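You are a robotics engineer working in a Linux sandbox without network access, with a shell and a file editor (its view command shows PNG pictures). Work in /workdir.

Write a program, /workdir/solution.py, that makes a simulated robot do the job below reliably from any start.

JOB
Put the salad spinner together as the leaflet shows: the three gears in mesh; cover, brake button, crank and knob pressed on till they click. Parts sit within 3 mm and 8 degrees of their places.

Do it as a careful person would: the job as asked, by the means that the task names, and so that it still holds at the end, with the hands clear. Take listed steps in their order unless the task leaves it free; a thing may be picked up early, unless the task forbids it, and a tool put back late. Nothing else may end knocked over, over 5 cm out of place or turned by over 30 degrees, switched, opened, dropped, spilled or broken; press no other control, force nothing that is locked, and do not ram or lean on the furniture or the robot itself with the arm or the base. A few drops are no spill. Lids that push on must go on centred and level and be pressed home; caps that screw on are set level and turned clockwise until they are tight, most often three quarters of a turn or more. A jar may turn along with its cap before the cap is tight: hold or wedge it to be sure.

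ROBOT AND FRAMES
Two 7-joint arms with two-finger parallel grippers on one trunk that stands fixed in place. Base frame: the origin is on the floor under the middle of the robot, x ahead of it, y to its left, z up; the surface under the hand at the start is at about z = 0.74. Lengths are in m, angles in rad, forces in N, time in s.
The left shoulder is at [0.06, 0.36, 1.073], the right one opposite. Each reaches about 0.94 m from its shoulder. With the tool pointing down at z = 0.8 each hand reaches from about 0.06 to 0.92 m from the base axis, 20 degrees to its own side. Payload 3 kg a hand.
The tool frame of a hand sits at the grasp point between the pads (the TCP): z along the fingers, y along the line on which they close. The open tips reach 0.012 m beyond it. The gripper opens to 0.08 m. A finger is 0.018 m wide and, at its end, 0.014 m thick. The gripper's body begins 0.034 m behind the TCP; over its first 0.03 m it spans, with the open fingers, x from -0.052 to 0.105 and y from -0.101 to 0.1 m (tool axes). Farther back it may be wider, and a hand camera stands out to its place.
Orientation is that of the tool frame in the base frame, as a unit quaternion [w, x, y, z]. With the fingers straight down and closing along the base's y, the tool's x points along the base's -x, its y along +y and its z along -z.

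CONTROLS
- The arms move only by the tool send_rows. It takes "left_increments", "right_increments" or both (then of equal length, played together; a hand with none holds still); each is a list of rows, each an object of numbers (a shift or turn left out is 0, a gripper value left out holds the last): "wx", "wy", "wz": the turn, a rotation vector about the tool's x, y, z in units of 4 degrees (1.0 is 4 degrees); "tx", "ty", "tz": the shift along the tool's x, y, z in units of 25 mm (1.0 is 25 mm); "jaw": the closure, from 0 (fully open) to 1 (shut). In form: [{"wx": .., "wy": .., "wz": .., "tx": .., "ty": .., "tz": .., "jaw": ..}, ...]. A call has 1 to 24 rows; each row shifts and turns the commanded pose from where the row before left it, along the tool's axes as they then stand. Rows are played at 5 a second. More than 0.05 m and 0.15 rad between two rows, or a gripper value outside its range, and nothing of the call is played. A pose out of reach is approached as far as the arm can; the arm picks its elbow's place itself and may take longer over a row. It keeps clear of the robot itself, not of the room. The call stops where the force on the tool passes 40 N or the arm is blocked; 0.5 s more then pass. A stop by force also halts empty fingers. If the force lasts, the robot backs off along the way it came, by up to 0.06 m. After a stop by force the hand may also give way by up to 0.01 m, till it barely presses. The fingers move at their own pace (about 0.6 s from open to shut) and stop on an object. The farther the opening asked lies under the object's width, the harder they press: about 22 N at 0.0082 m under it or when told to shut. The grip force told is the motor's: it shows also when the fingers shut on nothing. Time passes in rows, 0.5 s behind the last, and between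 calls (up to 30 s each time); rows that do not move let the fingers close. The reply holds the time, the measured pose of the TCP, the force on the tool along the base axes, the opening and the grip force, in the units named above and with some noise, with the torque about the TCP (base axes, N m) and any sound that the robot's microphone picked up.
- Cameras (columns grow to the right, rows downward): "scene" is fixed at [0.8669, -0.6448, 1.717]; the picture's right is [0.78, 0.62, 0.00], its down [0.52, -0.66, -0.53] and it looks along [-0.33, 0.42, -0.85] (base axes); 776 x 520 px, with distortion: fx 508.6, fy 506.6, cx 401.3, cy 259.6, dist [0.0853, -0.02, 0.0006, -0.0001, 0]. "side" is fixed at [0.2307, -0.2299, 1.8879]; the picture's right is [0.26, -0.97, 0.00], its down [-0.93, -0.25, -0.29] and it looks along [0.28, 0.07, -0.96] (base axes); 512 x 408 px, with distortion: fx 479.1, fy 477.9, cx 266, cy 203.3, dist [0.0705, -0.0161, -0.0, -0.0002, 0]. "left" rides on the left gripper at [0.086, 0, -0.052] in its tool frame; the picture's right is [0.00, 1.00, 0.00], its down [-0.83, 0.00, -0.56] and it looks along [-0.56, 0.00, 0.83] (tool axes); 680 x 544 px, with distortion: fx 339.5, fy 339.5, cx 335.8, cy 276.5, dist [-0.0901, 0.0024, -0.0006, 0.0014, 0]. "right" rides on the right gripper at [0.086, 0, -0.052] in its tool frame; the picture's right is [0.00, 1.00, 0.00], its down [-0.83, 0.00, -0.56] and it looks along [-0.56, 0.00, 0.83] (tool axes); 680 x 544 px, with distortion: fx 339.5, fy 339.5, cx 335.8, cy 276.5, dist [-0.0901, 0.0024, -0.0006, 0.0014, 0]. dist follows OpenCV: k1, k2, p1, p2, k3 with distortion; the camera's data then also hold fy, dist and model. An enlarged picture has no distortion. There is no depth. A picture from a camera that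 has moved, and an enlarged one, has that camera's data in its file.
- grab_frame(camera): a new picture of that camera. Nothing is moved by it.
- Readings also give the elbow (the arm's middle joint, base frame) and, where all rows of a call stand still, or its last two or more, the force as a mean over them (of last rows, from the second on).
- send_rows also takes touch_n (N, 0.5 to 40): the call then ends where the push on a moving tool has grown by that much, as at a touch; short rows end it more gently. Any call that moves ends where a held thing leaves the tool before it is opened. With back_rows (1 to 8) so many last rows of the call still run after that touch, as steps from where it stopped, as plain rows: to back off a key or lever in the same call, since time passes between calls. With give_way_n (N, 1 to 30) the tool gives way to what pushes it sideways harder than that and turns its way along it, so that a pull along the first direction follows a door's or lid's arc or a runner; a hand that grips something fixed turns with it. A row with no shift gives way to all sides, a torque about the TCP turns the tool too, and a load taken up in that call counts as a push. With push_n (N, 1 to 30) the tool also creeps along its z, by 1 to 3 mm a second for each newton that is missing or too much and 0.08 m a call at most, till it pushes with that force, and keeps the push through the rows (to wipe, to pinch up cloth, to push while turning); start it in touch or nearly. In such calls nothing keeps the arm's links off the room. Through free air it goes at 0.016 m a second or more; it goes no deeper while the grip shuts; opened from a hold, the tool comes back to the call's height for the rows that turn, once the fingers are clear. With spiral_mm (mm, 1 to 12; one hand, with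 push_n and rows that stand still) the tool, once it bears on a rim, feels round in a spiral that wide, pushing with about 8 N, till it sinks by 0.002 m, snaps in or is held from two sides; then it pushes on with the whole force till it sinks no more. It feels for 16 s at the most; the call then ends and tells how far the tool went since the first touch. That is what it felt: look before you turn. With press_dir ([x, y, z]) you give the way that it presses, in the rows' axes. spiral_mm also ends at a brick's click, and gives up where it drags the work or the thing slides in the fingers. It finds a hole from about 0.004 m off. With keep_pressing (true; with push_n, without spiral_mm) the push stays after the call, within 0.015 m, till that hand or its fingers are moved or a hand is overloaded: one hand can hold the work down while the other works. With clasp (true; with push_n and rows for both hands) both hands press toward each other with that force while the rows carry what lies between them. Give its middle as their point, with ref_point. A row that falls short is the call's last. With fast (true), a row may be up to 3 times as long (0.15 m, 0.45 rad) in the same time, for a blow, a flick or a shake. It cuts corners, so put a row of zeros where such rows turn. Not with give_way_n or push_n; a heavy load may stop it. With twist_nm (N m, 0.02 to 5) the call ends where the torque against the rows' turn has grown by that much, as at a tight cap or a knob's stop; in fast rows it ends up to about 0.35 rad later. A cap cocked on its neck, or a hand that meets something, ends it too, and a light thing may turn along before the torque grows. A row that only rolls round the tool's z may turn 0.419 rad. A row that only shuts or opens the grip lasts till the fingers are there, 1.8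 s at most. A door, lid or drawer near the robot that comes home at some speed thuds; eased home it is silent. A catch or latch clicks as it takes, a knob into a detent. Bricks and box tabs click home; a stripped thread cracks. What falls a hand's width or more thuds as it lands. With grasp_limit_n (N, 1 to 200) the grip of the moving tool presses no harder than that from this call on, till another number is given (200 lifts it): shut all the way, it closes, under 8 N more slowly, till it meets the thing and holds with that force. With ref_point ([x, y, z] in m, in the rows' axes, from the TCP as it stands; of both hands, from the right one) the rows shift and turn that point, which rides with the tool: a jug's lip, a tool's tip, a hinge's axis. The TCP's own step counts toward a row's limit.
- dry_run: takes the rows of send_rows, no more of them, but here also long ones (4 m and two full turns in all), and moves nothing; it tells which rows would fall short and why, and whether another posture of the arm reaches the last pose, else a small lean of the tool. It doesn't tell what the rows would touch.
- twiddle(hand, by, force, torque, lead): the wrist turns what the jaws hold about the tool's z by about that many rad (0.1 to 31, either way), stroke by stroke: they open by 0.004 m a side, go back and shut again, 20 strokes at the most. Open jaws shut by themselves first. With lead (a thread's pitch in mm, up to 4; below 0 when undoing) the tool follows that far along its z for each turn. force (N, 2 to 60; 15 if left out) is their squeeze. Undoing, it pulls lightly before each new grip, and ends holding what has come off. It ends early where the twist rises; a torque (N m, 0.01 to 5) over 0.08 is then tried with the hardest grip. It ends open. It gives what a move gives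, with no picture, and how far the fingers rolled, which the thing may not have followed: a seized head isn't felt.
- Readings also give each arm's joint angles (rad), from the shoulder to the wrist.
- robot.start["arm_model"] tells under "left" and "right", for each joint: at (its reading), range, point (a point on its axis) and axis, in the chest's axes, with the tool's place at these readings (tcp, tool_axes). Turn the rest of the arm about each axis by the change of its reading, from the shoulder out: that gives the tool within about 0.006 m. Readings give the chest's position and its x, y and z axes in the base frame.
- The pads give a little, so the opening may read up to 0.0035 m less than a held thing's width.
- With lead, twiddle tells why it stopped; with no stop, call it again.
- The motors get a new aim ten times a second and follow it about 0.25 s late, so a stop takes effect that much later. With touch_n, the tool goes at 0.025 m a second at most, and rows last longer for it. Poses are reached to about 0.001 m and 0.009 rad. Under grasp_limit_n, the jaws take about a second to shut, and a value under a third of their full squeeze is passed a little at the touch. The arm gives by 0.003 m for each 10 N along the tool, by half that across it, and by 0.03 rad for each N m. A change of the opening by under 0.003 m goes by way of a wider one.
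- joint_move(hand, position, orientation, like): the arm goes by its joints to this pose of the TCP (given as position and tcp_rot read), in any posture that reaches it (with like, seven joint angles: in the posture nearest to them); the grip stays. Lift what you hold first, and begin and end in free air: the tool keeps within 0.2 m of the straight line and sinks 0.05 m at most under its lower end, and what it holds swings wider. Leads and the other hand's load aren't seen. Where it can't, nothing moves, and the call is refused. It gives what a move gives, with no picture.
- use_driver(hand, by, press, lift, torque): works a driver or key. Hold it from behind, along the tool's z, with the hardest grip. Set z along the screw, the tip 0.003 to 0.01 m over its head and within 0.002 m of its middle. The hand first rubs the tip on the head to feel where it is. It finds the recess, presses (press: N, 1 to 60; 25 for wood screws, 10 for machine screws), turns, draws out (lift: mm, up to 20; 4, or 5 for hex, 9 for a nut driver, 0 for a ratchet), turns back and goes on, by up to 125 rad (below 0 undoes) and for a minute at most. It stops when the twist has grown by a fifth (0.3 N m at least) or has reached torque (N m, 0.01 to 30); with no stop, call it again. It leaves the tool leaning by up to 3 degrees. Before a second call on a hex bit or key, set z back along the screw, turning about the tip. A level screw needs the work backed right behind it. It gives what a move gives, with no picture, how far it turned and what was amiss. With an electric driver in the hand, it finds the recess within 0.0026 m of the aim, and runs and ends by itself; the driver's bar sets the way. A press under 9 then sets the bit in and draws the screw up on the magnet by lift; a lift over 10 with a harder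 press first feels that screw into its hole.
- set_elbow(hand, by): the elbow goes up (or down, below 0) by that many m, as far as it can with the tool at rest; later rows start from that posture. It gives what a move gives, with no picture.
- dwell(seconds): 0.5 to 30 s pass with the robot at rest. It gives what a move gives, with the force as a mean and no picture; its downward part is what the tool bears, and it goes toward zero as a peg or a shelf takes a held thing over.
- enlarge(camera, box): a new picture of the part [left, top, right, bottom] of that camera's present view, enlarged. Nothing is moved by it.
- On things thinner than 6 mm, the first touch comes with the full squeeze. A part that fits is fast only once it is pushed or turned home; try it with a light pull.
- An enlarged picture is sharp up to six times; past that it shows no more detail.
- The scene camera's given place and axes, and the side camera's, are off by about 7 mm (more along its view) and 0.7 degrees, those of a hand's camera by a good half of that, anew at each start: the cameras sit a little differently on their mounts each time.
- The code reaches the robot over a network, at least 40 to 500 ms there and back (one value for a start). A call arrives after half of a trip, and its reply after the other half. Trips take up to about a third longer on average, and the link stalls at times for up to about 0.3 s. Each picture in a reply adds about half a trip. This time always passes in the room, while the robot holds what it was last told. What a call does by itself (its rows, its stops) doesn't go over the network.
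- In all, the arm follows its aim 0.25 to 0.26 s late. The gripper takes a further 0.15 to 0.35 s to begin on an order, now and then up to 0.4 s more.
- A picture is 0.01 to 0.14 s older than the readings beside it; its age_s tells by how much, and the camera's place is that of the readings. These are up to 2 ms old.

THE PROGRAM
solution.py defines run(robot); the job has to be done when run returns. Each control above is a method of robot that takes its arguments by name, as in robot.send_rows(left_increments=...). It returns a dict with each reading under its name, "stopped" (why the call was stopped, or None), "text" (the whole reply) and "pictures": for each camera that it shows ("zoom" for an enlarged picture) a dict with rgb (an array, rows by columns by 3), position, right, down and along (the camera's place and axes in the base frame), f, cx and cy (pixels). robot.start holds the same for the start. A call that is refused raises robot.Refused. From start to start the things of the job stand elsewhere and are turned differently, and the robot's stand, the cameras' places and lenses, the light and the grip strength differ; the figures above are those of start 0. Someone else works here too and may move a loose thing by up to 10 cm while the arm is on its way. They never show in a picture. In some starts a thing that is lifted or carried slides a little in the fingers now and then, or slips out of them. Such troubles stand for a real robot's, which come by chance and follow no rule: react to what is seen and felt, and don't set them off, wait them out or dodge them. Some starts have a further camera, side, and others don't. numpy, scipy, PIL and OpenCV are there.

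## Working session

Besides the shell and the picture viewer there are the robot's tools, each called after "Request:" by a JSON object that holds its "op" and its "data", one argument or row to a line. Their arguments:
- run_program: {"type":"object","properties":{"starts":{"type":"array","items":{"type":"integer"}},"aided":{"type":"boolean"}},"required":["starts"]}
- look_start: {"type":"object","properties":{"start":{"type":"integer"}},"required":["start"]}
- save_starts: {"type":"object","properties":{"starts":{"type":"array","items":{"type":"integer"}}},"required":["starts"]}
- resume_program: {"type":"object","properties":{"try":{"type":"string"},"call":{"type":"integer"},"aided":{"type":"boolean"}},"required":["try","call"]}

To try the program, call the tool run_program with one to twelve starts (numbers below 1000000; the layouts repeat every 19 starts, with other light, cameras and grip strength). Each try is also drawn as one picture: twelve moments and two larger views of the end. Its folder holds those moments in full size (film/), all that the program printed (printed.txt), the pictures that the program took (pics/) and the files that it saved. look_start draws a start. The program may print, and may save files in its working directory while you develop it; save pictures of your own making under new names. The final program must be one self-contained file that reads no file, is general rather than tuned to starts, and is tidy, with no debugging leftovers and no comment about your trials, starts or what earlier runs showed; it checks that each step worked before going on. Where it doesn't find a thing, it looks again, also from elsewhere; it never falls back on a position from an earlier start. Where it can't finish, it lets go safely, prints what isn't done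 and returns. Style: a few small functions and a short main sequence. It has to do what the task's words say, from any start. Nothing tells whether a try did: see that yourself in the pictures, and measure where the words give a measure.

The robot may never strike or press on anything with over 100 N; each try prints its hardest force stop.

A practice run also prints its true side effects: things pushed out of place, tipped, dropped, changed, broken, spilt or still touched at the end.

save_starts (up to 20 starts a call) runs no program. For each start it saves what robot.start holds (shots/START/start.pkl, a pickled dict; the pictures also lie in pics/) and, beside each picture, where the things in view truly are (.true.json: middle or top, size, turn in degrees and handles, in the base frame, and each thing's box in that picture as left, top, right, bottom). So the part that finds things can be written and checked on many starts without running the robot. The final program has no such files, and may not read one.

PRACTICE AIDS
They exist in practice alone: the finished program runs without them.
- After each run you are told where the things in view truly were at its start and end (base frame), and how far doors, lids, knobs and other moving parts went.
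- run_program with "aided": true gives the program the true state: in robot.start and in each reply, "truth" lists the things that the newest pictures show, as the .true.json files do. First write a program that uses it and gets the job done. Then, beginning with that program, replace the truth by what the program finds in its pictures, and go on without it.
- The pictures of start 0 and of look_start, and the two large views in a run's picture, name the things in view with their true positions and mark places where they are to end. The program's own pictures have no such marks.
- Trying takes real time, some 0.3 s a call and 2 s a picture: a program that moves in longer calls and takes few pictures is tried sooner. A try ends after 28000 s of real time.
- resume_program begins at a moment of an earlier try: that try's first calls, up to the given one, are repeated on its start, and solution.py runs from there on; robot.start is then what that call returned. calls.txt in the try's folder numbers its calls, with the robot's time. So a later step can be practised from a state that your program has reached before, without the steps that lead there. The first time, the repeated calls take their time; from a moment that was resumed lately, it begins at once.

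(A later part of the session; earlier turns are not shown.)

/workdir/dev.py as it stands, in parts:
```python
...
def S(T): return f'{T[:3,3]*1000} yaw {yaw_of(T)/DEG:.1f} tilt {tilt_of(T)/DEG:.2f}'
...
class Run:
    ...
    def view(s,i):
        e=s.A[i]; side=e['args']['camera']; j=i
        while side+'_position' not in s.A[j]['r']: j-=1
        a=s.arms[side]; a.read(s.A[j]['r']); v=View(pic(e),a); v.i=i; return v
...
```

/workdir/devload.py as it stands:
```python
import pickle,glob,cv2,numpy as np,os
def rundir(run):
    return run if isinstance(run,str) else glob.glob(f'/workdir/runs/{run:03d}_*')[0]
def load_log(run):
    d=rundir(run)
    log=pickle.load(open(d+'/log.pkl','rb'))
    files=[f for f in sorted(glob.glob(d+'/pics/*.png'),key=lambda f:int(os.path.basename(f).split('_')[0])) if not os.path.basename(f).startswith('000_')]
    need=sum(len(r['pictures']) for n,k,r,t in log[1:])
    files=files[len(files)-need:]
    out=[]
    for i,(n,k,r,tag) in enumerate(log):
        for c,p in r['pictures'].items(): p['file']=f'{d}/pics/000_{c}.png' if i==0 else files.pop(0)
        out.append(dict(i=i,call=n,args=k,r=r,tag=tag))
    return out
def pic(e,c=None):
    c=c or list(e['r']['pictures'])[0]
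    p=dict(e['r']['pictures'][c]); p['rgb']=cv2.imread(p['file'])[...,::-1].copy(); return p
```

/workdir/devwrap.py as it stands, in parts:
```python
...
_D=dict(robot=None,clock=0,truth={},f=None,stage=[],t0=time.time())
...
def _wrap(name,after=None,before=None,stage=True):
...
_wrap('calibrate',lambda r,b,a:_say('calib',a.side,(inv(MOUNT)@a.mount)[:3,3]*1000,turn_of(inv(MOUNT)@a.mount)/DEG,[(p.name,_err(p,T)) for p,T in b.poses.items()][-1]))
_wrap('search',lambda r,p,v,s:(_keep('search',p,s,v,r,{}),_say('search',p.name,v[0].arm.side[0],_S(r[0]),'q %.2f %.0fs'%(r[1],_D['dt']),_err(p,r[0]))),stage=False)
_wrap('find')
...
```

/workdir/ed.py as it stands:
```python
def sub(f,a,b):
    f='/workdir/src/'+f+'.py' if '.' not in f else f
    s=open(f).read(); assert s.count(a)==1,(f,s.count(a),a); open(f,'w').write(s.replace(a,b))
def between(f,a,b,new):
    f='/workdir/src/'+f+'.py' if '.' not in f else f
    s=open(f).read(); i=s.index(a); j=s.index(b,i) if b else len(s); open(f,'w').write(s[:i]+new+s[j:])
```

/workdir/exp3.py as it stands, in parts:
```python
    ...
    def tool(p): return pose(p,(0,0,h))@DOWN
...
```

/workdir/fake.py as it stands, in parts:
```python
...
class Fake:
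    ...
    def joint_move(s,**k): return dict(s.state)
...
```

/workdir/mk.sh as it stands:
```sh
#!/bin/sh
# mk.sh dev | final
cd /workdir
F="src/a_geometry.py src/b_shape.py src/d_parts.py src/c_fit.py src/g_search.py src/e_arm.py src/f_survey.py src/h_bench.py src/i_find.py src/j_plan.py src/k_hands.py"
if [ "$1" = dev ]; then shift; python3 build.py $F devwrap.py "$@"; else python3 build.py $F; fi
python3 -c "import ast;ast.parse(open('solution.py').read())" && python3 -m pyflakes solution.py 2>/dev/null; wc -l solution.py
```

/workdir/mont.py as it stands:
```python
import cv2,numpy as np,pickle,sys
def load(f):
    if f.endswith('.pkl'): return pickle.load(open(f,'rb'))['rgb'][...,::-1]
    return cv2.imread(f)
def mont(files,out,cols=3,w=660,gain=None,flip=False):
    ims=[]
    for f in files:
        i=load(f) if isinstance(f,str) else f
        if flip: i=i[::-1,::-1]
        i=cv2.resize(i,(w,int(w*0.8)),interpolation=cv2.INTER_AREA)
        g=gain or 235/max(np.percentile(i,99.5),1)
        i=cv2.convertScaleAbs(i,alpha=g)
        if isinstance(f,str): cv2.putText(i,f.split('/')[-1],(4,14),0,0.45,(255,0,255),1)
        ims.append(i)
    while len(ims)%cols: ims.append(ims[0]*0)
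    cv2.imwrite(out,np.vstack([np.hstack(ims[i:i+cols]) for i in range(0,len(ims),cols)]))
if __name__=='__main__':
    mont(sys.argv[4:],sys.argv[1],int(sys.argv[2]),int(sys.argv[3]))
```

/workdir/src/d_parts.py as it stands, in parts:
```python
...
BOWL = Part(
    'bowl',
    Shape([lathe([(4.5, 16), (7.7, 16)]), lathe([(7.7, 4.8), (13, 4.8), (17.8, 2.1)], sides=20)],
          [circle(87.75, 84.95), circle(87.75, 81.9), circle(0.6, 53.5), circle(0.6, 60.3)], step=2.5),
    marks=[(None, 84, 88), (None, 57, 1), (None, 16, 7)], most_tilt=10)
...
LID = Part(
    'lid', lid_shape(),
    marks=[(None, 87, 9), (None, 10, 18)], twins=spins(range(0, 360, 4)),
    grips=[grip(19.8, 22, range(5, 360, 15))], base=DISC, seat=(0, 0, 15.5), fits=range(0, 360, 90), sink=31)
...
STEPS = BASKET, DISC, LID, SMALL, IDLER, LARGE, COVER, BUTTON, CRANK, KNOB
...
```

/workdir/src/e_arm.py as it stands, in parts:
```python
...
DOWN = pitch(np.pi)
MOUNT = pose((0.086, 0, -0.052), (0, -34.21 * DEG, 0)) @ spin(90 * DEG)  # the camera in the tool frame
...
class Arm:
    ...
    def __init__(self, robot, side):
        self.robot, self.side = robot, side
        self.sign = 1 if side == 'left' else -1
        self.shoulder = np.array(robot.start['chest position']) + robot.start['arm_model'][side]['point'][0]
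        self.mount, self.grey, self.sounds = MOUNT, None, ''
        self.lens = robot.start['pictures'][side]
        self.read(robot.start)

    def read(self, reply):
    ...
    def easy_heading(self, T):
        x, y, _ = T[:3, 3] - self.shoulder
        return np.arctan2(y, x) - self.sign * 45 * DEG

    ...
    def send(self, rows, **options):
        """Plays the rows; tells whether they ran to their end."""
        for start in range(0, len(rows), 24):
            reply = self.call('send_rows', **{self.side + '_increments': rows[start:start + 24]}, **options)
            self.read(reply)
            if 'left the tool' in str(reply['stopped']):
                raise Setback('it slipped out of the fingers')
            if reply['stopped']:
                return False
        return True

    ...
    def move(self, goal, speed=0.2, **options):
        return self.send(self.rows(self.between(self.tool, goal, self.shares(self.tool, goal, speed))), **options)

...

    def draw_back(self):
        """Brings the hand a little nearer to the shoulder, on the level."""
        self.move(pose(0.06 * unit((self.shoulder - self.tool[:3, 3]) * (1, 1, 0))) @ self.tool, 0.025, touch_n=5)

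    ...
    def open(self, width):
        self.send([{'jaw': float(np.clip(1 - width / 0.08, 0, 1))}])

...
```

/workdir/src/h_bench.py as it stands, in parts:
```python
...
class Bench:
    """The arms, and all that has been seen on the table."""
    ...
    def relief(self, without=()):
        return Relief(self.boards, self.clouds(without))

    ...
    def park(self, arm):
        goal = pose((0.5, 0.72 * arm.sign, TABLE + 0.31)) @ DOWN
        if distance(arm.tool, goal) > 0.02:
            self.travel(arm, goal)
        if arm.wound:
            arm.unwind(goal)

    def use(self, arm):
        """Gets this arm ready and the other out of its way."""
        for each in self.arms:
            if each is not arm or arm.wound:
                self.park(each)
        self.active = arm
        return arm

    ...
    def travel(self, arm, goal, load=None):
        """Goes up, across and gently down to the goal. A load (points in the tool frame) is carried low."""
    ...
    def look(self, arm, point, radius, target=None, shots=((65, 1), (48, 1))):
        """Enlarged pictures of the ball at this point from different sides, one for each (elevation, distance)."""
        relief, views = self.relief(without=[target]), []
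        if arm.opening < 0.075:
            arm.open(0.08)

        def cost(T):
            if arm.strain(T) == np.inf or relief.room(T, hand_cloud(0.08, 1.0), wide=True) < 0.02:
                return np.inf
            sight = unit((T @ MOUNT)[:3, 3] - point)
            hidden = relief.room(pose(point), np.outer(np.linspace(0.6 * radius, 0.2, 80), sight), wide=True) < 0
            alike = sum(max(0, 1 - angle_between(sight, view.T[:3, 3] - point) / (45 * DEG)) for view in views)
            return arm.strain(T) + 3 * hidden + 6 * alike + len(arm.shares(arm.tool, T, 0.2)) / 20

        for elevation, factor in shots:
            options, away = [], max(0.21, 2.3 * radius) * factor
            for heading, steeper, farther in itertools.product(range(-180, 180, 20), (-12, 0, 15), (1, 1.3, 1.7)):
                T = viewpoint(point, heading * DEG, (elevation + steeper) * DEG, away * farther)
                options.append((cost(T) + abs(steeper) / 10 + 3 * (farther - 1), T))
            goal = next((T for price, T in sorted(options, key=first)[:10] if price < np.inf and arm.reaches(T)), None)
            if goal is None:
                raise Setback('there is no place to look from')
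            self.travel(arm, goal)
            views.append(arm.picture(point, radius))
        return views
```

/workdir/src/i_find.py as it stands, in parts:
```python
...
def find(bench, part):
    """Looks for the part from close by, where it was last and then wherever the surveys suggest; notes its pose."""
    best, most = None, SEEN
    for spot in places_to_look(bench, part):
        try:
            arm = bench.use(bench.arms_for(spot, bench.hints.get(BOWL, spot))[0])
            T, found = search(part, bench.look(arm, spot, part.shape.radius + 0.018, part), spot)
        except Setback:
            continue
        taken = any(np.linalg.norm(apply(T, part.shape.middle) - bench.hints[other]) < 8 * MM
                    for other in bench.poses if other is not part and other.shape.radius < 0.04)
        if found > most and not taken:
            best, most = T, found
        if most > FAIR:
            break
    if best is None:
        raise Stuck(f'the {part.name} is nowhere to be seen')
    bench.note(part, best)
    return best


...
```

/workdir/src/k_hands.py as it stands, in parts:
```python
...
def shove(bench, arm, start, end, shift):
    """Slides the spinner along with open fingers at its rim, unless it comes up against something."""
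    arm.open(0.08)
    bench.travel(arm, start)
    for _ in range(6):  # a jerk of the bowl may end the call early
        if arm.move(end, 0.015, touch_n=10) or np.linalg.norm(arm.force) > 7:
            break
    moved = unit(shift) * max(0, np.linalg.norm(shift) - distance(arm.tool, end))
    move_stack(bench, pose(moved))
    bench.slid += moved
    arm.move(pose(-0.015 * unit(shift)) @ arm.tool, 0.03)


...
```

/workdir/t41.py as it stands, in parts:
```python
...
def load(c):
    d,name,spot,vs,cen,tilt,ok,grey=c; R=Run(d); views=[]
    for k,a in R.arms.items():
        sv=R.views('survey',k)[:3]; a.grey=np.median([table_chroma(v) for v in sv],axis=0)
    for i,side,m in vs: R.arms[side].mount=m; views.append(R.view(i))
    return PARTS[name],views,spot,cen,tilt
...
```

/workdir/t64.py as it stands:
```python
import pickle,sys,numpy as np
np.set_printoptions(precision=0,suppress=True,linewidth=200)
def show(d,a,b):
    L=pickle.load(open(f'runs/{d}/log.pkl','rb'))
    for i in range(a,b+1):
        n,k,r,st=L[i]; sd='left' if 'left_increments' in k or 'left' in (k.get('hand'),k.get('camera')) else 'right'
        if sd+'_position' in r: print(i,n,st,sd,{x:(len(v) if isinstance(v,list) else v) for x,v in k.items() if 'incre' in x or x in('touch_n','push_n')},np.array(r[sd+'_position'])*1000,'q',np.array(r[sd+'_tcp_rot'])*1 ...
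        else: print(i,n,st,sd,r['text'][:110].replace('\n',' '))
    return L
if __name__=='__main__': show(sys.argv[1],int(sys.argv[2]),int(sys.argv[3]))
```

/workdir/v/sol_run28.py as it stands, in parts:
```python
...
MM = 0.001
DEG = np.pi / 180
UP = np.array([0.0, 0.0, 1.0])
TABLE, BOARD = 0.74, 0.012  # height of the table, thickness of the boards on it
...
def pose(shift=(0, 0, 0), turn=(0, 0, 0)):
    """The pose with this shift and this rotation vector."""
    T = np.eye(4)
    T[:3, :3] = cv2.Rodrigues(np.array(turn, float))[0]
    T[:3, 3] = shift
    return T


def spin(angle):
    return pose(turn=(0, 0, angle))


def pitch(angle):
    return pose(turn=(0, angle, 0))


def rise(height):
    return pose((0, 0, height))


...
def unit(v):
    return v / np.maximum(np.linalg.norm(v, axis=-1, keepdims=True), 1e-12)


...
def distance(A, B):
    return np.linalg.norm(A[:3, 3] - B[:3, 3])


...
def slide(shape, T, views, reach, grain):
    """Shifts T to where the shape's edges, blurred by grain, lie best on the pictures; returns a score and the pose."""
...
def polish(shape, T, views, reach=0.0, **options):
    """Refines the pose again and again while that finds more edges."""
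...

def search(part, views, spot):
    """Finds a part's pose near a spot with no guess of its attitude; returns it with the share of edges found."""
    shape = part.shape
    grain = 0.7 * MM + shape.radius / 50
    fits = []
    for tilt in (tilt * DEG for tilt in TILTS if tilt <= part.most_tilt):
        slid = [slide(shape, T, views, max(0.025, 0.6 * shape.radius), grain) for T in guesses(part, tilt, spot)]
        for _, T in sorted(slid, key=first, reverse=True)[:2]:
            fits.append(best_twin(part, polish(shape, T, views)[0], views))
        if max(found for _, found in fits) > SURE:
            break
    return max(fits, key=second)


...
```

```bash
cd /workdir && grep -h "search lid" runs/0[23]*/trace.txt | awk '{for(i=1;i<=NF;i++) if($i=="tilt"){t=$(i+1);break}; if ($0 ~ / 8[23][0-9]\.[0-9]\] yaw/) print}' | cut -c1-150 | head -30; cat > t73.py <<'E'
exec(open('dev.py').read())
PARTS={p.name:p for p in (BOWL,*STEPS)}
d='runs/033_start286'; F=pickle.load(open(d+'/fits.pkl','rb')); R=Run(d)
f=[f for f in F if f[0]=='search' and f[1]=='lid'][-1]
for c,sd,m in f[3]: R.arms[sd].mount=m
vs=[R.view(c) for c,_,_ in f[3]]; print(f[2],S(f[6]['lid']),list(f[6]))
LID.most_tilt=0; t=time.time(); T,q=search(LID,vs,f[2]); print(S(T),q,time.time()-t)
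P=f[6]['lid']; s,T=slide(LID.shape,P,vs,.05,2.5*MM); print(s,S(T)); T,q=polish(LID.shape,T,vs); print(S(T),q)
E
python3 t73.py
```

```text
  988 #460  search lid l [742.8  89.1 824.9] yaw 92.5 tilt 70.4 q 0.16 64s | err [ 56.3 291.5 -16.9] true tilt 54 yaw -77
 1217 #506  search lid r [215.6 249.1 834.2] yaw 66.2 tilt 73.6 q 0.26 63s | err [-500.3  452.2   -8.4] true tilt 54 yaw -77
 1258 #512  search lid r [ 164.6 -225.1  833.8] yaw 52.6 tilt 90.8 q 0.18 65s | err [-520.9  -22.1  -13.4] true tilt 54 yaw -77
 1114 #527  search lid r [572.5 -45.9 822.6] yaw -41.0 tilt 0.4 q 0.56 2s | err [0.5 0.2 0.1] true tilt 0 yaw -41
 1312 #703  search lid l [ 323.3 -232.3  823.7] yaw -133.0 tilt 147.4 q 0.17 63s | err [-414.   -97.3    4.7] true tilt 31 yaw -78
 1422 #787  search lid l [623.8  50.5 837.4] yaw 79.3 tilt 179.7 q 0.46 60s | err [ -0.2   0.4 -16.1] true tilt 0 yaw -61
[0.61 0.04 0.84] [608.8   35.72 821.52] yaw -58.7 tilt 0.76 ['bowl', 'knob', 'basket', 'disc', 'lid', 'large gear', 'small gear', 'idler gear', 'cover', 'brake button']
[623.84  50.37 821.93] yaw -61.0 tilt 0.32 0.4233209657225245 1.654653787612915
0.23260141294023637 [625.36  52.41 814.05] yaw -58.7 tilt 0.76
[624.87  50.88 815.19] yaw -58.8 tilt 4.63 0.22346277718331464
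```

```bash
cd /workdir && python3 t64.py 033_start285 589 645 | grep -v dry_run | cut -c1-200 | awk 'NR<9 || NR%4==0 || NR>37'; grep "dry:" runs/033_start285/trace.txt | tail -2 | cut -c1-260
```

```text
589 send_rows pick brake button right {'right_increments': 4, 'touch_n': 2} [ 508. -459.  767.] q [ 23.  50.  82. -14.] j [ 40.  46. -33. 122. 145. -13. -67.] F [-0.1, 0.6, 0.0] op 0.0302 
590 send_rows pick brake button right {'right_increments': 1} [ 508. -459.  767.] q [ 23.  50.  82. -14.] j [ 40.  46. -33. 122. 145. -13. -67.] F [-0.7, -1.0, 0.0] op 0.0209 
591 send_rows set_down brake button right {'right_increments': 24} [ 503. -290.  834.] q [  4.  -5. 100.   0.] j [  -4.   30.   17.  115.  163.  -33. -161.] F [-0.1, -0.4, -1.0] op 0.0209 
592 send_rows set_down brake button right {'right_increments': 15} [ 503. -289.  834.] q [  4.  -6. 100.   0.] j [  -4.   30.   18.  115.  163.  -33. -162.] F [0.1, 0.9, 0.1] op 0.0209 
593 send_rows set_down brake button right {'right_increments': 24} [ 501. -282.  832.] q [  4.  -9. 100.   0.] j [  -4.   30.   19.  115.  162.  -33. -163.] F [0.0, 0.0, 0.3] op 0.0209 
594 send_rows set_down brake button right {'right_increments': 24} [ 500. -274.  829.] q [  3. -12.  99.   0.] j [  -1.   31.   17.  115.  163.  -33. -167.] F [0.3, -0.1, 0.0] op 0.0209 
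595 send_rows set_down brake button right {'right_increments': 24} [ 500. -270.  828.] q [  4. -14.  99.  -0.] j [  -1.   31.   17.  114.  162.  -33. -167.] F [0.8, 0.0, -0.6] op 0.0209 
596 send_rows set_down brake button right {'right_increments': 24} [ 501. -262.  826.] q [  4. -17.  98.  -2.] j [   4.   31.   14.  114.  162.  -33. -169.] F [-0.2, -0.5, -0.1] op 0.0209 
600 send_rows set_down brake button right {'right_increments': 24} [ 507. -261.  828.] q [  4. -21.  98.  -4.] j [  12.   31.    6.  113.  164.  -33. -173.] F [-0.8, -0.4, -0.3] op 0.0209 
604 send_rows set_down brake button right {'right_increments': 24} [ 508. -256.  828.] q [  4. -28.  96.  -8.] j [  20.   32.   -1.  113.  164.  -32. -179.] F [-1.2, 0.1, 0.2] op 0.0209 
608 send_rows set_down brake button right {'right_increments': 24} [ 513. -247.  829.] q [  4. -33.  94. -10.] j [  28.   33.   -6.  111.  164.  -33. -183.] F [-0.2, -0.1, 0.5] op 0.0209 
612 send_rows set_down brake button right {'right_increments': 24} [ 520. -246.  833.] q [  5. -37.  92. -14.] j [  35.   34.  -13.  111.  163.  -33. -186.] F [0.2, -0.2, -0.4] op 0.0209 
616 send_rows set_down brake button right {'right_increments': 24} [ 525. -229.  833.] q [  4. -44.  88. -17.] j [  41.   36.  -17.  109.  163.  -33. -191.] F [-0.1, -0.2, 0.2] op 0.0209 
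620 send_rows set_down brake button right {'right_increments': 24} [ 534. -226.  839.] q [  5. -48.  85. -21.] j [  50.   38.  -25.  108.  163.  -32. -195.] F [0.2, 0.4, 0.8] op 0.0209 
624 send_rows set_down brake button right {'right_increments': 24} [ 539. -202.  840.] q [  4. -56.  79. -24.] j [  56.   41.  -28.  106.  161.  -33. -200.] F [-2.2, -2.6, -1.6] op 0.0209 
626 send_rows set_down brake button right {'right_increments': 13} [ 549. -196.  847.] q [  4. -58.  76. -27.] j [  62.   43.  -34.  104.  164.  -33. -204.] F [-0.3, -2.5, -0.1] op 0.0209 
627 send_rows set_down brake button right {'right_increments': 24, 'touch_n': 5} [ 544. -183.  843.] q [  4. -62.  74. -27.] j [  62.   43.  -32.  105.  161.  -32. -206.] F [-1.6, -3.6, 0.0] op 0.0209
628 send_rows set_down brake button right {'right_increments': 14, 'touch_n': 5} [ 547. -178.  845.] q [  4. -63.  72. -28.] j [  65.   45.  -36.  104.  164.  -32. -209.] F [-2.2, -3.6, 0.0] op 0.0209
641 send_rows free_hand brake button right {'right_increments': 24, 'touch_n': 3} [ 547. -179.  841.] q [  4. -63.  72. -28.] j [  63.   44.  -32.  104.  158.  -33. -204.] F [-0.7, -0.2, 0.0] op 0.020
642 send_rows free_hand brake button right {'right_increments': 1} [ 548. -178.  841.] q [  4. -63.  72. -28.] j [  63.   45.  -32.  104.  158.  -33. -204.] F [0.4, -0.9, 0.7] op 0.0299 
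643 send_rows free_hand brake button right {'right_increments': 9} [ 546. -179.  861.] q [  4. -63.  72. -29.] j [  66.   43.  -36.  105.  162.  -33. -208.] F [-0.8, -0.6, 0.4] op 0.0298 
644 send_rows inspect brake button right {'right_increments': 1} [ 546. -179.  861.] q [  4. -63.  72. -29.] j [  66.   43.  -36.  105.  162.  -33. -208.] F [-0.5, -0.1, -0.3] op 0.0801 
 1240 #753     dry: right hand would fall short: row 2, 3, 4, 5, 6 (row 2: joint 6, 7 at its end (1 is at the shoulder); short by 0.026 m and 0.244 rad; another posture o
 1240 #754     dry: right hand would fall short: row 1, 2, 3, 4, 5, 6 (row 1: joint 5, 6, 7 at its end (1 is at the shoulder); short by 0.029 m and 0.087 rad; another pos
```

```bash
cd /workdir && python3 - <<'E'
from ed import *
sub('g_search','''def search(part, views, spot):
    """Finds a part's pose near a spot with no guess of its attitude; returns it with the share of edges found."""''',
'''def search(part, views, spot, upright=False):
    """Finds a part's pose near a spot with no guess of its turn; returns it with the share of edges found."""''')
sub('g_search','if tilt <= part.most_tilt)','if tilt <= (0 if upright else part.most_tilt))')
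sub('i_find',"""            T, found = search(part, bench.look(arm, spot, part.shape.radius + 0.018, part), spot)
""","""            views = bench.look(arm, spot, part.shape.radius + 0.018, part)
            T, found = search(part, views, spot, upright=part is LID and LID in bench.stack)
""")
sub('e_arm',"            if reply['stopped']:\n","            if reply['stopped'] or self.flipped:\n")
sub('devwrap.py',"_wrap('search',lambda r,p,v,s:","_wrap('search',lambda r,p,v,s,**k:")
E
cat > exp10.py <<'E'
# ---- experiment: the wrist is put into the flipped posture
def _run(robot):
    b=Bench(robot); _D['bench']=b; U=[-0.5, 0.2, -0.2, 2.0, 0.0, 1.0, -0.7]
    def st(arm,t):
        r=robot.dwell(seconds=.5); print(t,np.degrees(r[arm.side+'_joint angles']).round(),arm.tool[:3,3]*1000,arm.flipped)
    def jm(arm,T,like):
        x,y,z,w=Rotation.from_matrix(T[:3,:3]).as_quat().tolist(); k={} if like is None else dict(like=list(like))
        try: arm.read(robot.joint_move(hand=arm.side,position=T[:3,3].tolist(),orientation=[w,x,y,z],**k)); return 'ACCEPTED'
        except robot.Refused as e: return 'refused '+str(e)[:110]
    arm=b.use(b.arms[1]); G=pose((.508,-.459,.81),Rotation.from_quat([50,82,-14,23]).as_rotvec()); J=np.radians([40,46,-33,122,145,-13,-67])
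    unwind=arm.unwind; arm.unwind=lambda g:None
    def away(T,a): return pose(T[:3,3],a*DEG*unit(np.cross(-UP,T[:3,3]-arm.shoulder)))@pose(-T[:3,3])@T
    def variants():
        T=arm.tool; P=pose((*T[:2,3],TABLE+.35))
        return [('down',P@DOWN),('same up',rise(.2)@T),('same',rise(.05)@T),('easy',P@spin(arm.easy_heading(T))@DOWN),('easy lean',away(P@spin(arm.easy_heading(T))@DOWN,50)),('park',pose((.5,-.72,1.05))@DOWN)]
    for k in range(6):
        print(jm(arm,rise(.1)@away(G,20),J),jm(arm,G,J)); st(arm,'set')
        arm.move(pose((.503,-.33,.86),(0,0,20*DEG))@DOWN); st(arm,'stuck')
        n,T=variants()[k]; print('>>',n,jm(arm,T,U)); st(arm,'after')
        for n,T in variants()[::-1]:
            if arm.flipped: print('  >',n,jm(arm,T,U))
        if arm.flipped: print('  > free',jm(arm,rise(.2)@arm.tool,None))
def _verdict(r): pass
E
./mk.sh dev exp10.py
```

```text
1738 solution.py
```

Request:
{"op": "run_program", "data": {
  "starts": [267],
  "aided": true
}}

```text
start 267: the program ran to its end; ended at 121 s after 43 calls; force stops 0; side effects: none; picture: runs/034_start267/film.png
truly, at the start (base frame, m): spinner bowl middle [0.589, 0.005, 0.784], turned -90.0 degrees; spinner basket middle [0.641, 0.426, 0.786], turned 77.0 degrees; drive disc middle [0.634, 0.191, 0.775], turned -90.0 degrees; spinner lid middle [0.626, -0.193, 0.768], turned -90.0 degrees; small gear middle [0.427, 0.372, 0.744], turned -28.0 degrees; idler gear middle [0.453, 0.454, 0.752], turned 22.0 degrees; large gear middle [0.437, 0.075, 0.76], turned 38.0 degrees; gear cover middle [0.714, -0.405, 0.769], turned -55.0 degrees; brake button middle [0.458, -0.309, 0.763], turned -102.0 degrees; spinner crank middle [0.404, -0.112, 0.753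], turned -74.0 degrees; spinner knob middle [0.411, -0.237, 0.752], turned -99.0 degrees; prep board middle [0.584, 0.281, 0.746], turned -90.0 degrees; prep board middle [0.584, -0.271, 0.746], turned -90.0 degrees; spinner leaflet middle [0.889, 0.026, 0.873], turned -75.0 degrees
truly, at the end (base frame, m): spinner bowl middle [0.589, 0.005, 0.784], turned -90.0 degrees; spinner basket middle [0.641, 0.426, 0.786], turned 77.0 degrees; drive disc middle [0.634, 0.191, 0.775], turned -90.0 degrees; spinner lid middle [0.626, -0.193, 0.768], turned -90.0 degrees; small gear middle [0.427, 0.372, 0.744], turned -28.0 degrees; idler gear middle [0.453, 0.454, 0.752], turned 22.0 degrees; large gear middle [0.437, 0.075, 0.76], turned 38.0 degrees; gear cover middle [0.714, -0.405, 0.769], turned -55.0 degrees; brake button middle [0.458, -0.309, 0.763], turned -102.0 degrees; spinner crank middle [0.404, -0.112, 0.753], turned -74.0 degrees; spinner knob middle [0.411, -0.237, 0.752], turned -99.0 degrees
ACCEPTED ACCEPTED
set [ 38.  38. -32. 126. 137. -17. -62.] [ 508.2 -459.2  810. ] False
stuck [ -15.   27.   21.  117.  163.  -33. -170.] [ 502.1 -347.7  851.5] True
>> down ACCEPTED
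after [-24. -21.  24. 136.  10.  63.  -6.] [ 501.8 -347.6 1089.9] False
ACCEPTED ACCEPTED
set [ 38.  38. -31. 127. 133. -17. -58.] [ 508.  -459.1  810.3] False
stuck [ -15.   27.   21.  117.  163.  -33. -169.] [ 501.8 -350.6  852. ] True
>> same up ACCEPTED
after [ -9. -20.  10. 144.   5.  51. -10.] [ 502.  -350.7 1052.2] False
ACCEPTED ACCEPTED
set [ 38.  38. -31. 127. 133. -17. -59.] [ 508.3 -458.7  810.2] False
stuck [ -15.   27.   20.  117.  164.  -32. -170.] [ 503.6 -351.8  850.9] True
>> same ACCEPTED
after [  1.  -1.   0. 152.   1.  24.  -7.] [ 503.3 -352.2  901. ] False
ACCEPTED ACCEPTED
set [ 37.  37. -30. 127. 133. -18. -58.] [ 508.4 -459.4  810.4] False
stuck [ -14.   27.   20.  117.  164.  -33. -172.] [ 501.9 -346.4  851.2] True
>> easy ACCEPTED
after [ -8. -19.   9. 136.   3.  63. -48.] [ 501.6 -347.  1090.2] False
ACCEPTED ACCEPTED
set [ 37.  37. -29. 127. 133. -18. -58.] [ 508.  -458.   810.2] False
stuck [ -14.   27.   19.  117.  164.  -33. -171.] [ 503.6 -350.   851.3] True
>> easy lean ACCEPTED
after [  3. -28.  13. 162.  65.  -7. -97.] [ 503.  -350.1 1090.1] False
ACCEPTED ACCEPTED
set [ 38.  38. -32. 126. 138. -17. -63.] [ 507.9 -458.6  810.5] False
stuck [ -16.   27.   21.  117.  163.  -33. -171.] [ 502.3 -350.2  851. ] True
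>> park ACCEPTED
after [-21.   5. -18. 116.   2.  59. -40.] [ 499.4 -720.3 1050.1] False
```

```bash
cd /workdir && grep -n -i "joint_move\|refus" runs/033_start285/calls.txt | head -5 | cut -c1-300; grep -c . runs/033_start285/calls.txt; sed -n 628,632p runs/033_start285/calls.txt | cut -c1-200; python3 - <<'E'
from ed import *
sub('h_bench',"""            if arm.flipped:
                arm.unwind(pose((*arm.tool[:2, 3], TABLE + 0.35)) @ DOWN)
""","""            arm.unflip()
""")
sub('h_bench',"""        goal = pose((0.5, 0.72 * arm.sign, TABLE + 0.31)) @ DOWN
        if distance(arm.tool, goal) > 0.02:
            self.travel(arm, goal)
        if arm.wound:
            arm.unwind(goal)
""","""        if distance(arm.tool, arm.aside) > 0.02:
            self.travel(arm, arm.aside)
        if arm.wound:
            arm.unwind(arm.aside)
""")
sub('h_bench',"""        relief, views = self.relief(without=[target]), []
""","""        relief, views = self.relief(without=[target]), []
        arm.unflip()
""")
sub('e_arm',"""        self.mount, self.grey, self.sounds = MOUNT, None, ''
""","""        self.aside = pose((0.5, 0.72 * self.sign, TABLE + 0.31)) @ DOWN  # where it waits
        self.mount, self.grey, self.sounds = MOUNT, None, ''
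""")
sub('e_arm',"""    def draw_back(self):""","""    def unflip(self):
        \"\"\"Turns a flipped wrist the right way round, on the way to a pose in free air.\"\"\"
        for goal in (pose((*self.tool[:2, 3], TABLE + 0.35)) @ DOWN, rise(0.2) @ self.tool, self.aside):
            if self.flipped:
                self.unwind(goal)

    def draw_back(self):""")
sub('k_hands',"arm.move(end, 0.015, touch_n=10)","arm.move(end, 0.01, touch_n=7)")
sub('k_hands',"for _ in range(6):  # a jerk","for _ in range(10):  # a jerk")
sub('k_hands',"np.linalg.norm(arm.force) > 7:","np.linalg.norm(arm.force) > 6:")
E
cat > exp10.py <<'E'
# ---- experiment: the wrist is put into the flipped posture
def _run(robot):
    b=Bench(robot); _D['bench']=b
    def st(arm,t):
        r=robot.dwell(seconds=.5); print(t,np.degrees(r[arm.side+'_joint angles']).round(),arm.tool[:3,3]*1000,arm.flipped)
    def jm(arm,T,like):
        x,y,z,w=Rotation.from_matrix(T[:3,:3]).as_quat().tolist(); k={} if like is None else dict(like=list(like))
        try: arm.read(robot.joint_move(hand=arm.side,position=T[:3,3].tolist(),orientation=[w,x,y,z],**k)); return 'ACCEPTED'
        except robot.Refused as e: return 'refused '+str(e)[:110]
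    arm=b.use(b.arms[1]); G=pose((.508,-.459,.81),Rotation.from_quat([50,82,-14,23]).as_rotvec()); J=np.radians([40,46,-33,122,145,-13,-67])
    def away(T,a): return pose(T[:3,3],a*DEG*unit(np.cross(-UP,T[:3,3]-arm.shoulder)))@pose(-T[:3,3])@T
    goal=pose((.491,.074,.86),(0,0,157*DEG))@pitch(-.5)@DOWN
    for k in range(2):
        print(jm(arm,rise(.1)@away(G,20),J),jm(arm,G,J)); st(arm,'set')
        if k:
            for i in range(3): arm.move(pose((.53,-.25,.89),(0,0,100*DEG))@pitch(-.5)@DOWN,.1)
            st(arm,'deep'); arm.unflip(); st(arm,'unflipped')
        for i in range(2):
            try: b.travel(arm,rise(.08)@goal); t='ok'
            except Setback as e: t=str(e)
            st(arm,t)
        b.park(arm)
def _verdict(r): pass
E
./mk.sh dev exp10.py
```

```text
315:315 618.1 s joint_move
387:387 754.2 s joint_move
508:508 1026.4 s joint_move
756:756 1265.1 s joint_move
757
628 1231.5 s send_rows
629 1232.5 s dry_run
630 1232.7 s dry_run
631 1232.8 s dry_run
632 1233.0 s dry_run
1744 solution.py
```

Request:
{"op": "run_program", "data": {
  "starts": [267],
  "aided": true
}}

```text
start 267: the program ran to its end; ended at 74 s after 27 calls; force stops 0; side effects: none; picture: runs/035_start267/film.png
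truly, at the start (base frame, m): spinner bowl middle [0.589, 0.005, 0.784], turned -90.0 degrees; spinner basket middle [0.641, 0.426, 0.786], turned 77.0 degrees; drive disc middle [0.634, 0.191, 0.775], turned -90.0 degrees; spinner lid middle [0.626, -0.193, 0.768], turned -90.0 degrees; small gear middle [0.427, 0.372, 0.744], turned -28.0 degrees; idler gear middle [0.453, 0.454, 0.752], turned 22.0 degrees; large gear middle [0.437, 0.075, 0.76], turned 38.0 degrees; gear cover middle [0.714, -0.405, 0.769], turned -55.0 degrees; brake button middle [0.458, -0.309, 0.763], turned -102.0 degrees; spinner crank middle [0.404, -0.112, 0.753], turned -74.0 degrees; spinner knob middle [0.411, -0.237, 0.752], turned -99.0 degrees; prep board middle [0.584, 0.281, 0.746], turned -90.0 degrees; prep board middle [0.584, -0.271, 0.746], turned -90.0 degrees; spinner leaflet middle [0.889, 0.026, 0.873], turned -75.0 degrees
truly, at the end (base frame, m): spinner bowl middle [0.589, 0.005, 0.784], turned -90.0 degrees; spinner basket middle [0.641, 0.426, 0.786], turned 77.0 degrees; drive disc middle [0.634, 0.191, 0.775], turned -90.0 degrees; spinner lid middle [0.626, -0.193, 0.768], turned -90.0 degrees; small gear middle [0.427, 0.372, 0.744], turned -28.0 degrees; idler gear middle [0.453, 0.454, 0.752], turned 22.0 degrees; large gear middle [0.437, 0.075, 0.76], turned 38.0 degrees; gear cover middle [0.714, -0.405, 0.769], turned -55.0 degrees; brake button middle [0.458, -0.309, 0.763], turned -102.0 degrees; spinner crank middle [0.404, -0.112, 0.753], turned -74.0 degrees; spinner knob middle [0.411, -0.237, 0.752], turned -99.0 degrees
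ACCEPTED ACCEPTED
set [ 39.  38. -32. 125. 140. -17. -66.] [ 508.3 -458.4  810.2] False
ok [  78.   37.  -48.   99.   50.   81. -145.] [489.   72.5 939.6] False
ok [  77.   37.  -48.   98.   50.   82. -145.] [491.8  74.6 939.8] False
ACCEPTED ACCEPTED
set [ 38.  38. -30. 126. 135. -17. -60.] [ 508.5 -459.8  810. ] False
deep [  71.   24.  -66.  134.   63.   60. -140.] [ 530.7 -249.8  889.7] False
unflipped [  71.   24.  -66.  134.   63.   60. -140.] [ 530.7 -249.8  889.7] False
ok [  76.   36.  -46.   99.   49.   81. -144.] [490.5  71.6 939.2] False
ok [  76.   36.  -46.   98.   49.   82. -144.] [490.8  74.8 941.9] False
```

```bash
cd /workdir && ./mk.sh final && awk 'length>120' solution.py | head; wc -l solution.py; cp solution.py v/sol_run36.py; rm -rf v/src_run36; cp -r src v/src_run36; grep -n "open(\|pickle\|trace\|truth" solution.py | head
```

```text
1624 solution.py
1624 solution.py
736:    def open(self, width):
976:            arm.open(0.08)
1365:    arm.open(hold.width + 8 * MM)
1373:    arm.open(0)
1432:    arm.open(0)
1445:    arm.open(arm.opening + 4.5 * MM)
1496:        arm.open(hold.width + 8 * MM)
1502:    arm.open(0.08)
```

```bash
cd /workdir && diff v/sol_run28.py solution.py | head -300
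```

```text
332a333
> WALL = surface(lathe([(1, 64), (30, 80), (80, 90)]), 4 * MM)  # the room that the bowl needs
564,565c565,566
< def search(part, views, spot):
<     """Finds a part's pose near a spot with no guess of its attitude; returns it with the share of edges found."""
---
> def search(part, views, spot, upright=False):
>     """Finds a part's pose near a spot with no guess of its turn; returns it with the share of edges found."""
569c570
<     for tilt in (tilt * DEG for tilt in TILTS if tilt <= part.most_tilt):
---
>     for tilt in (tilt * DEG for tilt in TILTS if tilt <= (0 if upright else part.most_tilt)):
630a632
>         self.aside = pose((0.5, 0.72 * self.sign, TABLE + 0.31)) @ DOWN  # where it waits
640a643
>         self.flipped = abs(angles[4]) > 90 * DEG and angles[5] < -25 * DEG  # the wrist is bent the wrong way round
694c697
<             if reply['stopped']:
---
>             if reply['stopped'] or self.flipped:
712,714c715,717
<     def unwind(self):
<         """Returns to the usual posture, elbow up, with the tool where it is."""
<         x, y, z, w = Rotation.from_matrix(self.tool[:3, :3]).as_quat().tolist()
---
>     def unwind(self, goal):
>         """Returns to the usual posture, elbow up, with the tool at this pose."""
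>         x, y, z, w = Rotation.from_matrix(goal[:3, :3]).as_quat().tolist()
716c719
<             self.read(self.call('joint_move', hand=self.side, position=self.tool[:3, 3].tolist(),
---
>             self.read(self.call('joint_move', hand=self.side, position=goal[:3, 3].tolist(),
718a722,727
>     def unflip(self):
>         """Turns a flipped wrist the right way round, on the way to a pose in free air."""
>         for goal in (pose((*self.tool[:2, 3], TABLE + 0.35)) @ DOWN, rise(0.2) @ self.tool, self.aside):
>             if self.flipped:
>                 self.unwind(goal)
> 
772c781,782
<     return sum(cv2.filter2D(field[..., k], -1, kernels[k]) for k in (0, 1))
---
>     square, slanted = (cv2.filter2D(field[..., k], -1, kernels[k]) for k in (0, 1))
>     return square + slanted - np.abs(square - slanted) / 2  # unlike a line, a ring has edges of all directions
887a898
>         self.slid = np.zeros(3)  # how far the spinner has been slid aside
889c900
<     def clouds(self, without=None):
---
>     def clouds(self, without=()):
891c902
<         clouds = [apply(T, part.shape.cloud) for part, T in self.poses.items() if part is not without]
---
>         clouds = [apply(T, part.shape.cloud) for part, T in self.poses.items() if part not in without]
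894c905
<     def relief(self, without=None):
---
>     def relief(self, without=()):
896a908,915
>     def outlying(self, step):
>         """A map, in cells of this size, of how far each place lies outside the area where things have been seen."""
>         known = np.array([*itertools.chain(*self.boards), *(hint[:2] for hint in self.hints.values())])
>         outside = np.ones(np.rint(EXTENT / step).astype(int), np.uint8)
>         if len(known):
>             cv2.fillConvexPoly(outside, cv2.convexHull(np.int32((known - CORNER)[:, ::-1] / step)), 0)
>         return step * cv2.distanceTransform(outside, cv2.DIST_L2, 5)
> 
910,912c929,930
<         goal = pose((0.5, 0.72 * arm.sign, TABLE + 0.31)) @ DOWN
<         if distance(arm.tool, goal) > 0.02:
<             self.travel(arm, goal)
---
>         if distance(arm.tool, arm.aside) > 0.02:
>             self.travel(arm, arm.aside)
914c932
<             arm.unwind()
---
>             arm.unwind(arm.aside)
949a968
>             arm.unflip()
954c973,974
<         relief, views = self.relief(without=target), []
---
>         relief, views = self.relief(without=[target]), []
>         arm.unflip()
1004,1005c1024,1026
<     clutter = np.concatenate([np.zeros((0, 3)), *bench.clouds(without=part)])[::3]
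<     levels = [(level, 1, clutter) for level in (TABLE, TABLE + BOARD)]
---
>     clutter = np.concatenate([np.zeros((0, 3)), *bench.clouds(without=[part])])[::3]
>     likely = np.clip(1.1 - bench.outlying(CELL) / 0.25, 0.5, 1)
>     levels = [(level, likely, clutter) for level in (TABLE, TABLE + BOARD)]
1031c1052,1053
<             T, found = search(part, bench.look(arm, spot, part.shape.radius + 0.018, part), spot)
---
>             views = bench.look(arm, spot, part.shape.radius + 0.018, part)
>             T, found = search(part, views, spot, upright=part is LID and LID in bench.stack)
1251,1252d1272
<     known = np.concatenate([*bench.boards, [hint[:2] for hint in bench.hints.values()]])
<     table = cv2.fillConvexPoly(np.zeros(heights.shape), cv2.convexHull(np.int32((known - CORNER)[:, ::-1] / step)), 1)
1258c1278
<     cost[(uneven > MM) | (heights > TABLE + BOARD + MM) | (table == 0)] = np.inf
---
>     cost[(uneven > MM) | (heights > TABLE + BOARD + MM) | (bench.outlying(step) > 0)] = np.inf
1310,1311c1330,1331
<     """The arm, hold, goal and turn for taking the part to its place or else to a free spot (the turn is then None)."""
<     T, relief = bench.poses[part], bench.relief(without=part)
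---
>     """The arm, hold, goal and turn for taking the part to its place or to a free spot (no turn); None if none does."""
>     T, relief = bench.poses[part], bench.relief(without=[part])
1319,1320c1339,1356
<     del bench.poses[part]
<     raise Setback('there is no way to take hold of it')
---
>     return None
> 
> 
> def shoves(bench, part):
>     """The ways to slide the spinner away from a part, with open fingers at its rim: (cost, arm, from, to, shift)."""
>     middle, point = bench.poses[BOWL][:3, 3], bench.hints[part]
>     relief, around = bench.relief(), bench.relief(without=[part, *bench.stack])
>     for turn, length in itertools.product(spins(range(0, 360, 15)), (0.02, 0.03, 0.04)):
>         way, shift = turn[:3, 0], length * turn[:3, 0]
>         gain = np.linalg.norm((middle + shift - point)[:2]) - np.linalg.norm((middle - point)[:2])
>         if gain < 0.008 or np.linalg.norm(bench.slid + shift) > 0.042 or around.room(pose(middle + shift), WALL) < 0:
>             continue
>         for arm, flip in itertools.product(bench.arms, spins((0, 180))):
>             touch = pose(middle - 0.0863 * way + 0.092 * UP) @ turn @ flip @ DOWN
>             start, end = pose(-0.015 * way) @ touch, pose(shift) @ touch
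>             cost = arm.strain(start) + arm.strain(end) + squeeze(relief, start, 0.08) + squeeze(around, end, 0.08)
>             if cost < np.inf and squeeze(relief, pose(-0.003 * way) @ touch, 0.08) < np.inf:
>                 yield cost - gain / (2 * MM), arm, start, end, shift
1463a1500,1522
> def shove(bench, arm, start, end, shift):
>     """Slides the spinner along with open fingers at its rim, unless it comes up against something."""
>     arm.open(0.08)
>     bench.travel(arm, start)
>     for _ in range(10):  # a jerk of the bowl may end the call early
>         if arm.move(end, 0.01, touch_n=7) or np.linalg.norm(arm.force) > 6:
>             break
>     moved = unit(shift) * max(0, np.linalg.norm(shift) - distance(arm.tool, end))
>     move_stack(bench, pose(moved))
>     bench.slid += moved
>     arm.move(pose(-0.015 * unit(shift)) @ arm.tool, 0.03)
> 
> 
> def make_room(bench, part):
>     """Moves the spinner a little aside if the part lies boxed in next to it."""
>     offset = bench.hints[part] - bench.poses[BOWL][:3, 3]
>     if offset[2] < 0.05 and 0.06 < np.linalg.norm(offset[:2]) < 0.17:
>         inspect(bench, part)
>         for _, arm, start, end, shift in sorted(shoves(bench, part), key=first)[:8]:
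>             if bench.use(arm).reaches(rise(0.08) @ start, start, end):
>                 return shove(bench, arm, start, end, shift)
> 
> 
1466c1525,1530
<     arm, hold, goal, turn = plan(bench, part)
---
>     way = plan(bench, part)
>     if way is None:
>         make_room(bench, part)
>         bench.poses.pop(part, None)
>         raise Setback('there is no way to take hold of it')
>     arm, hold, goal, turn = way
```

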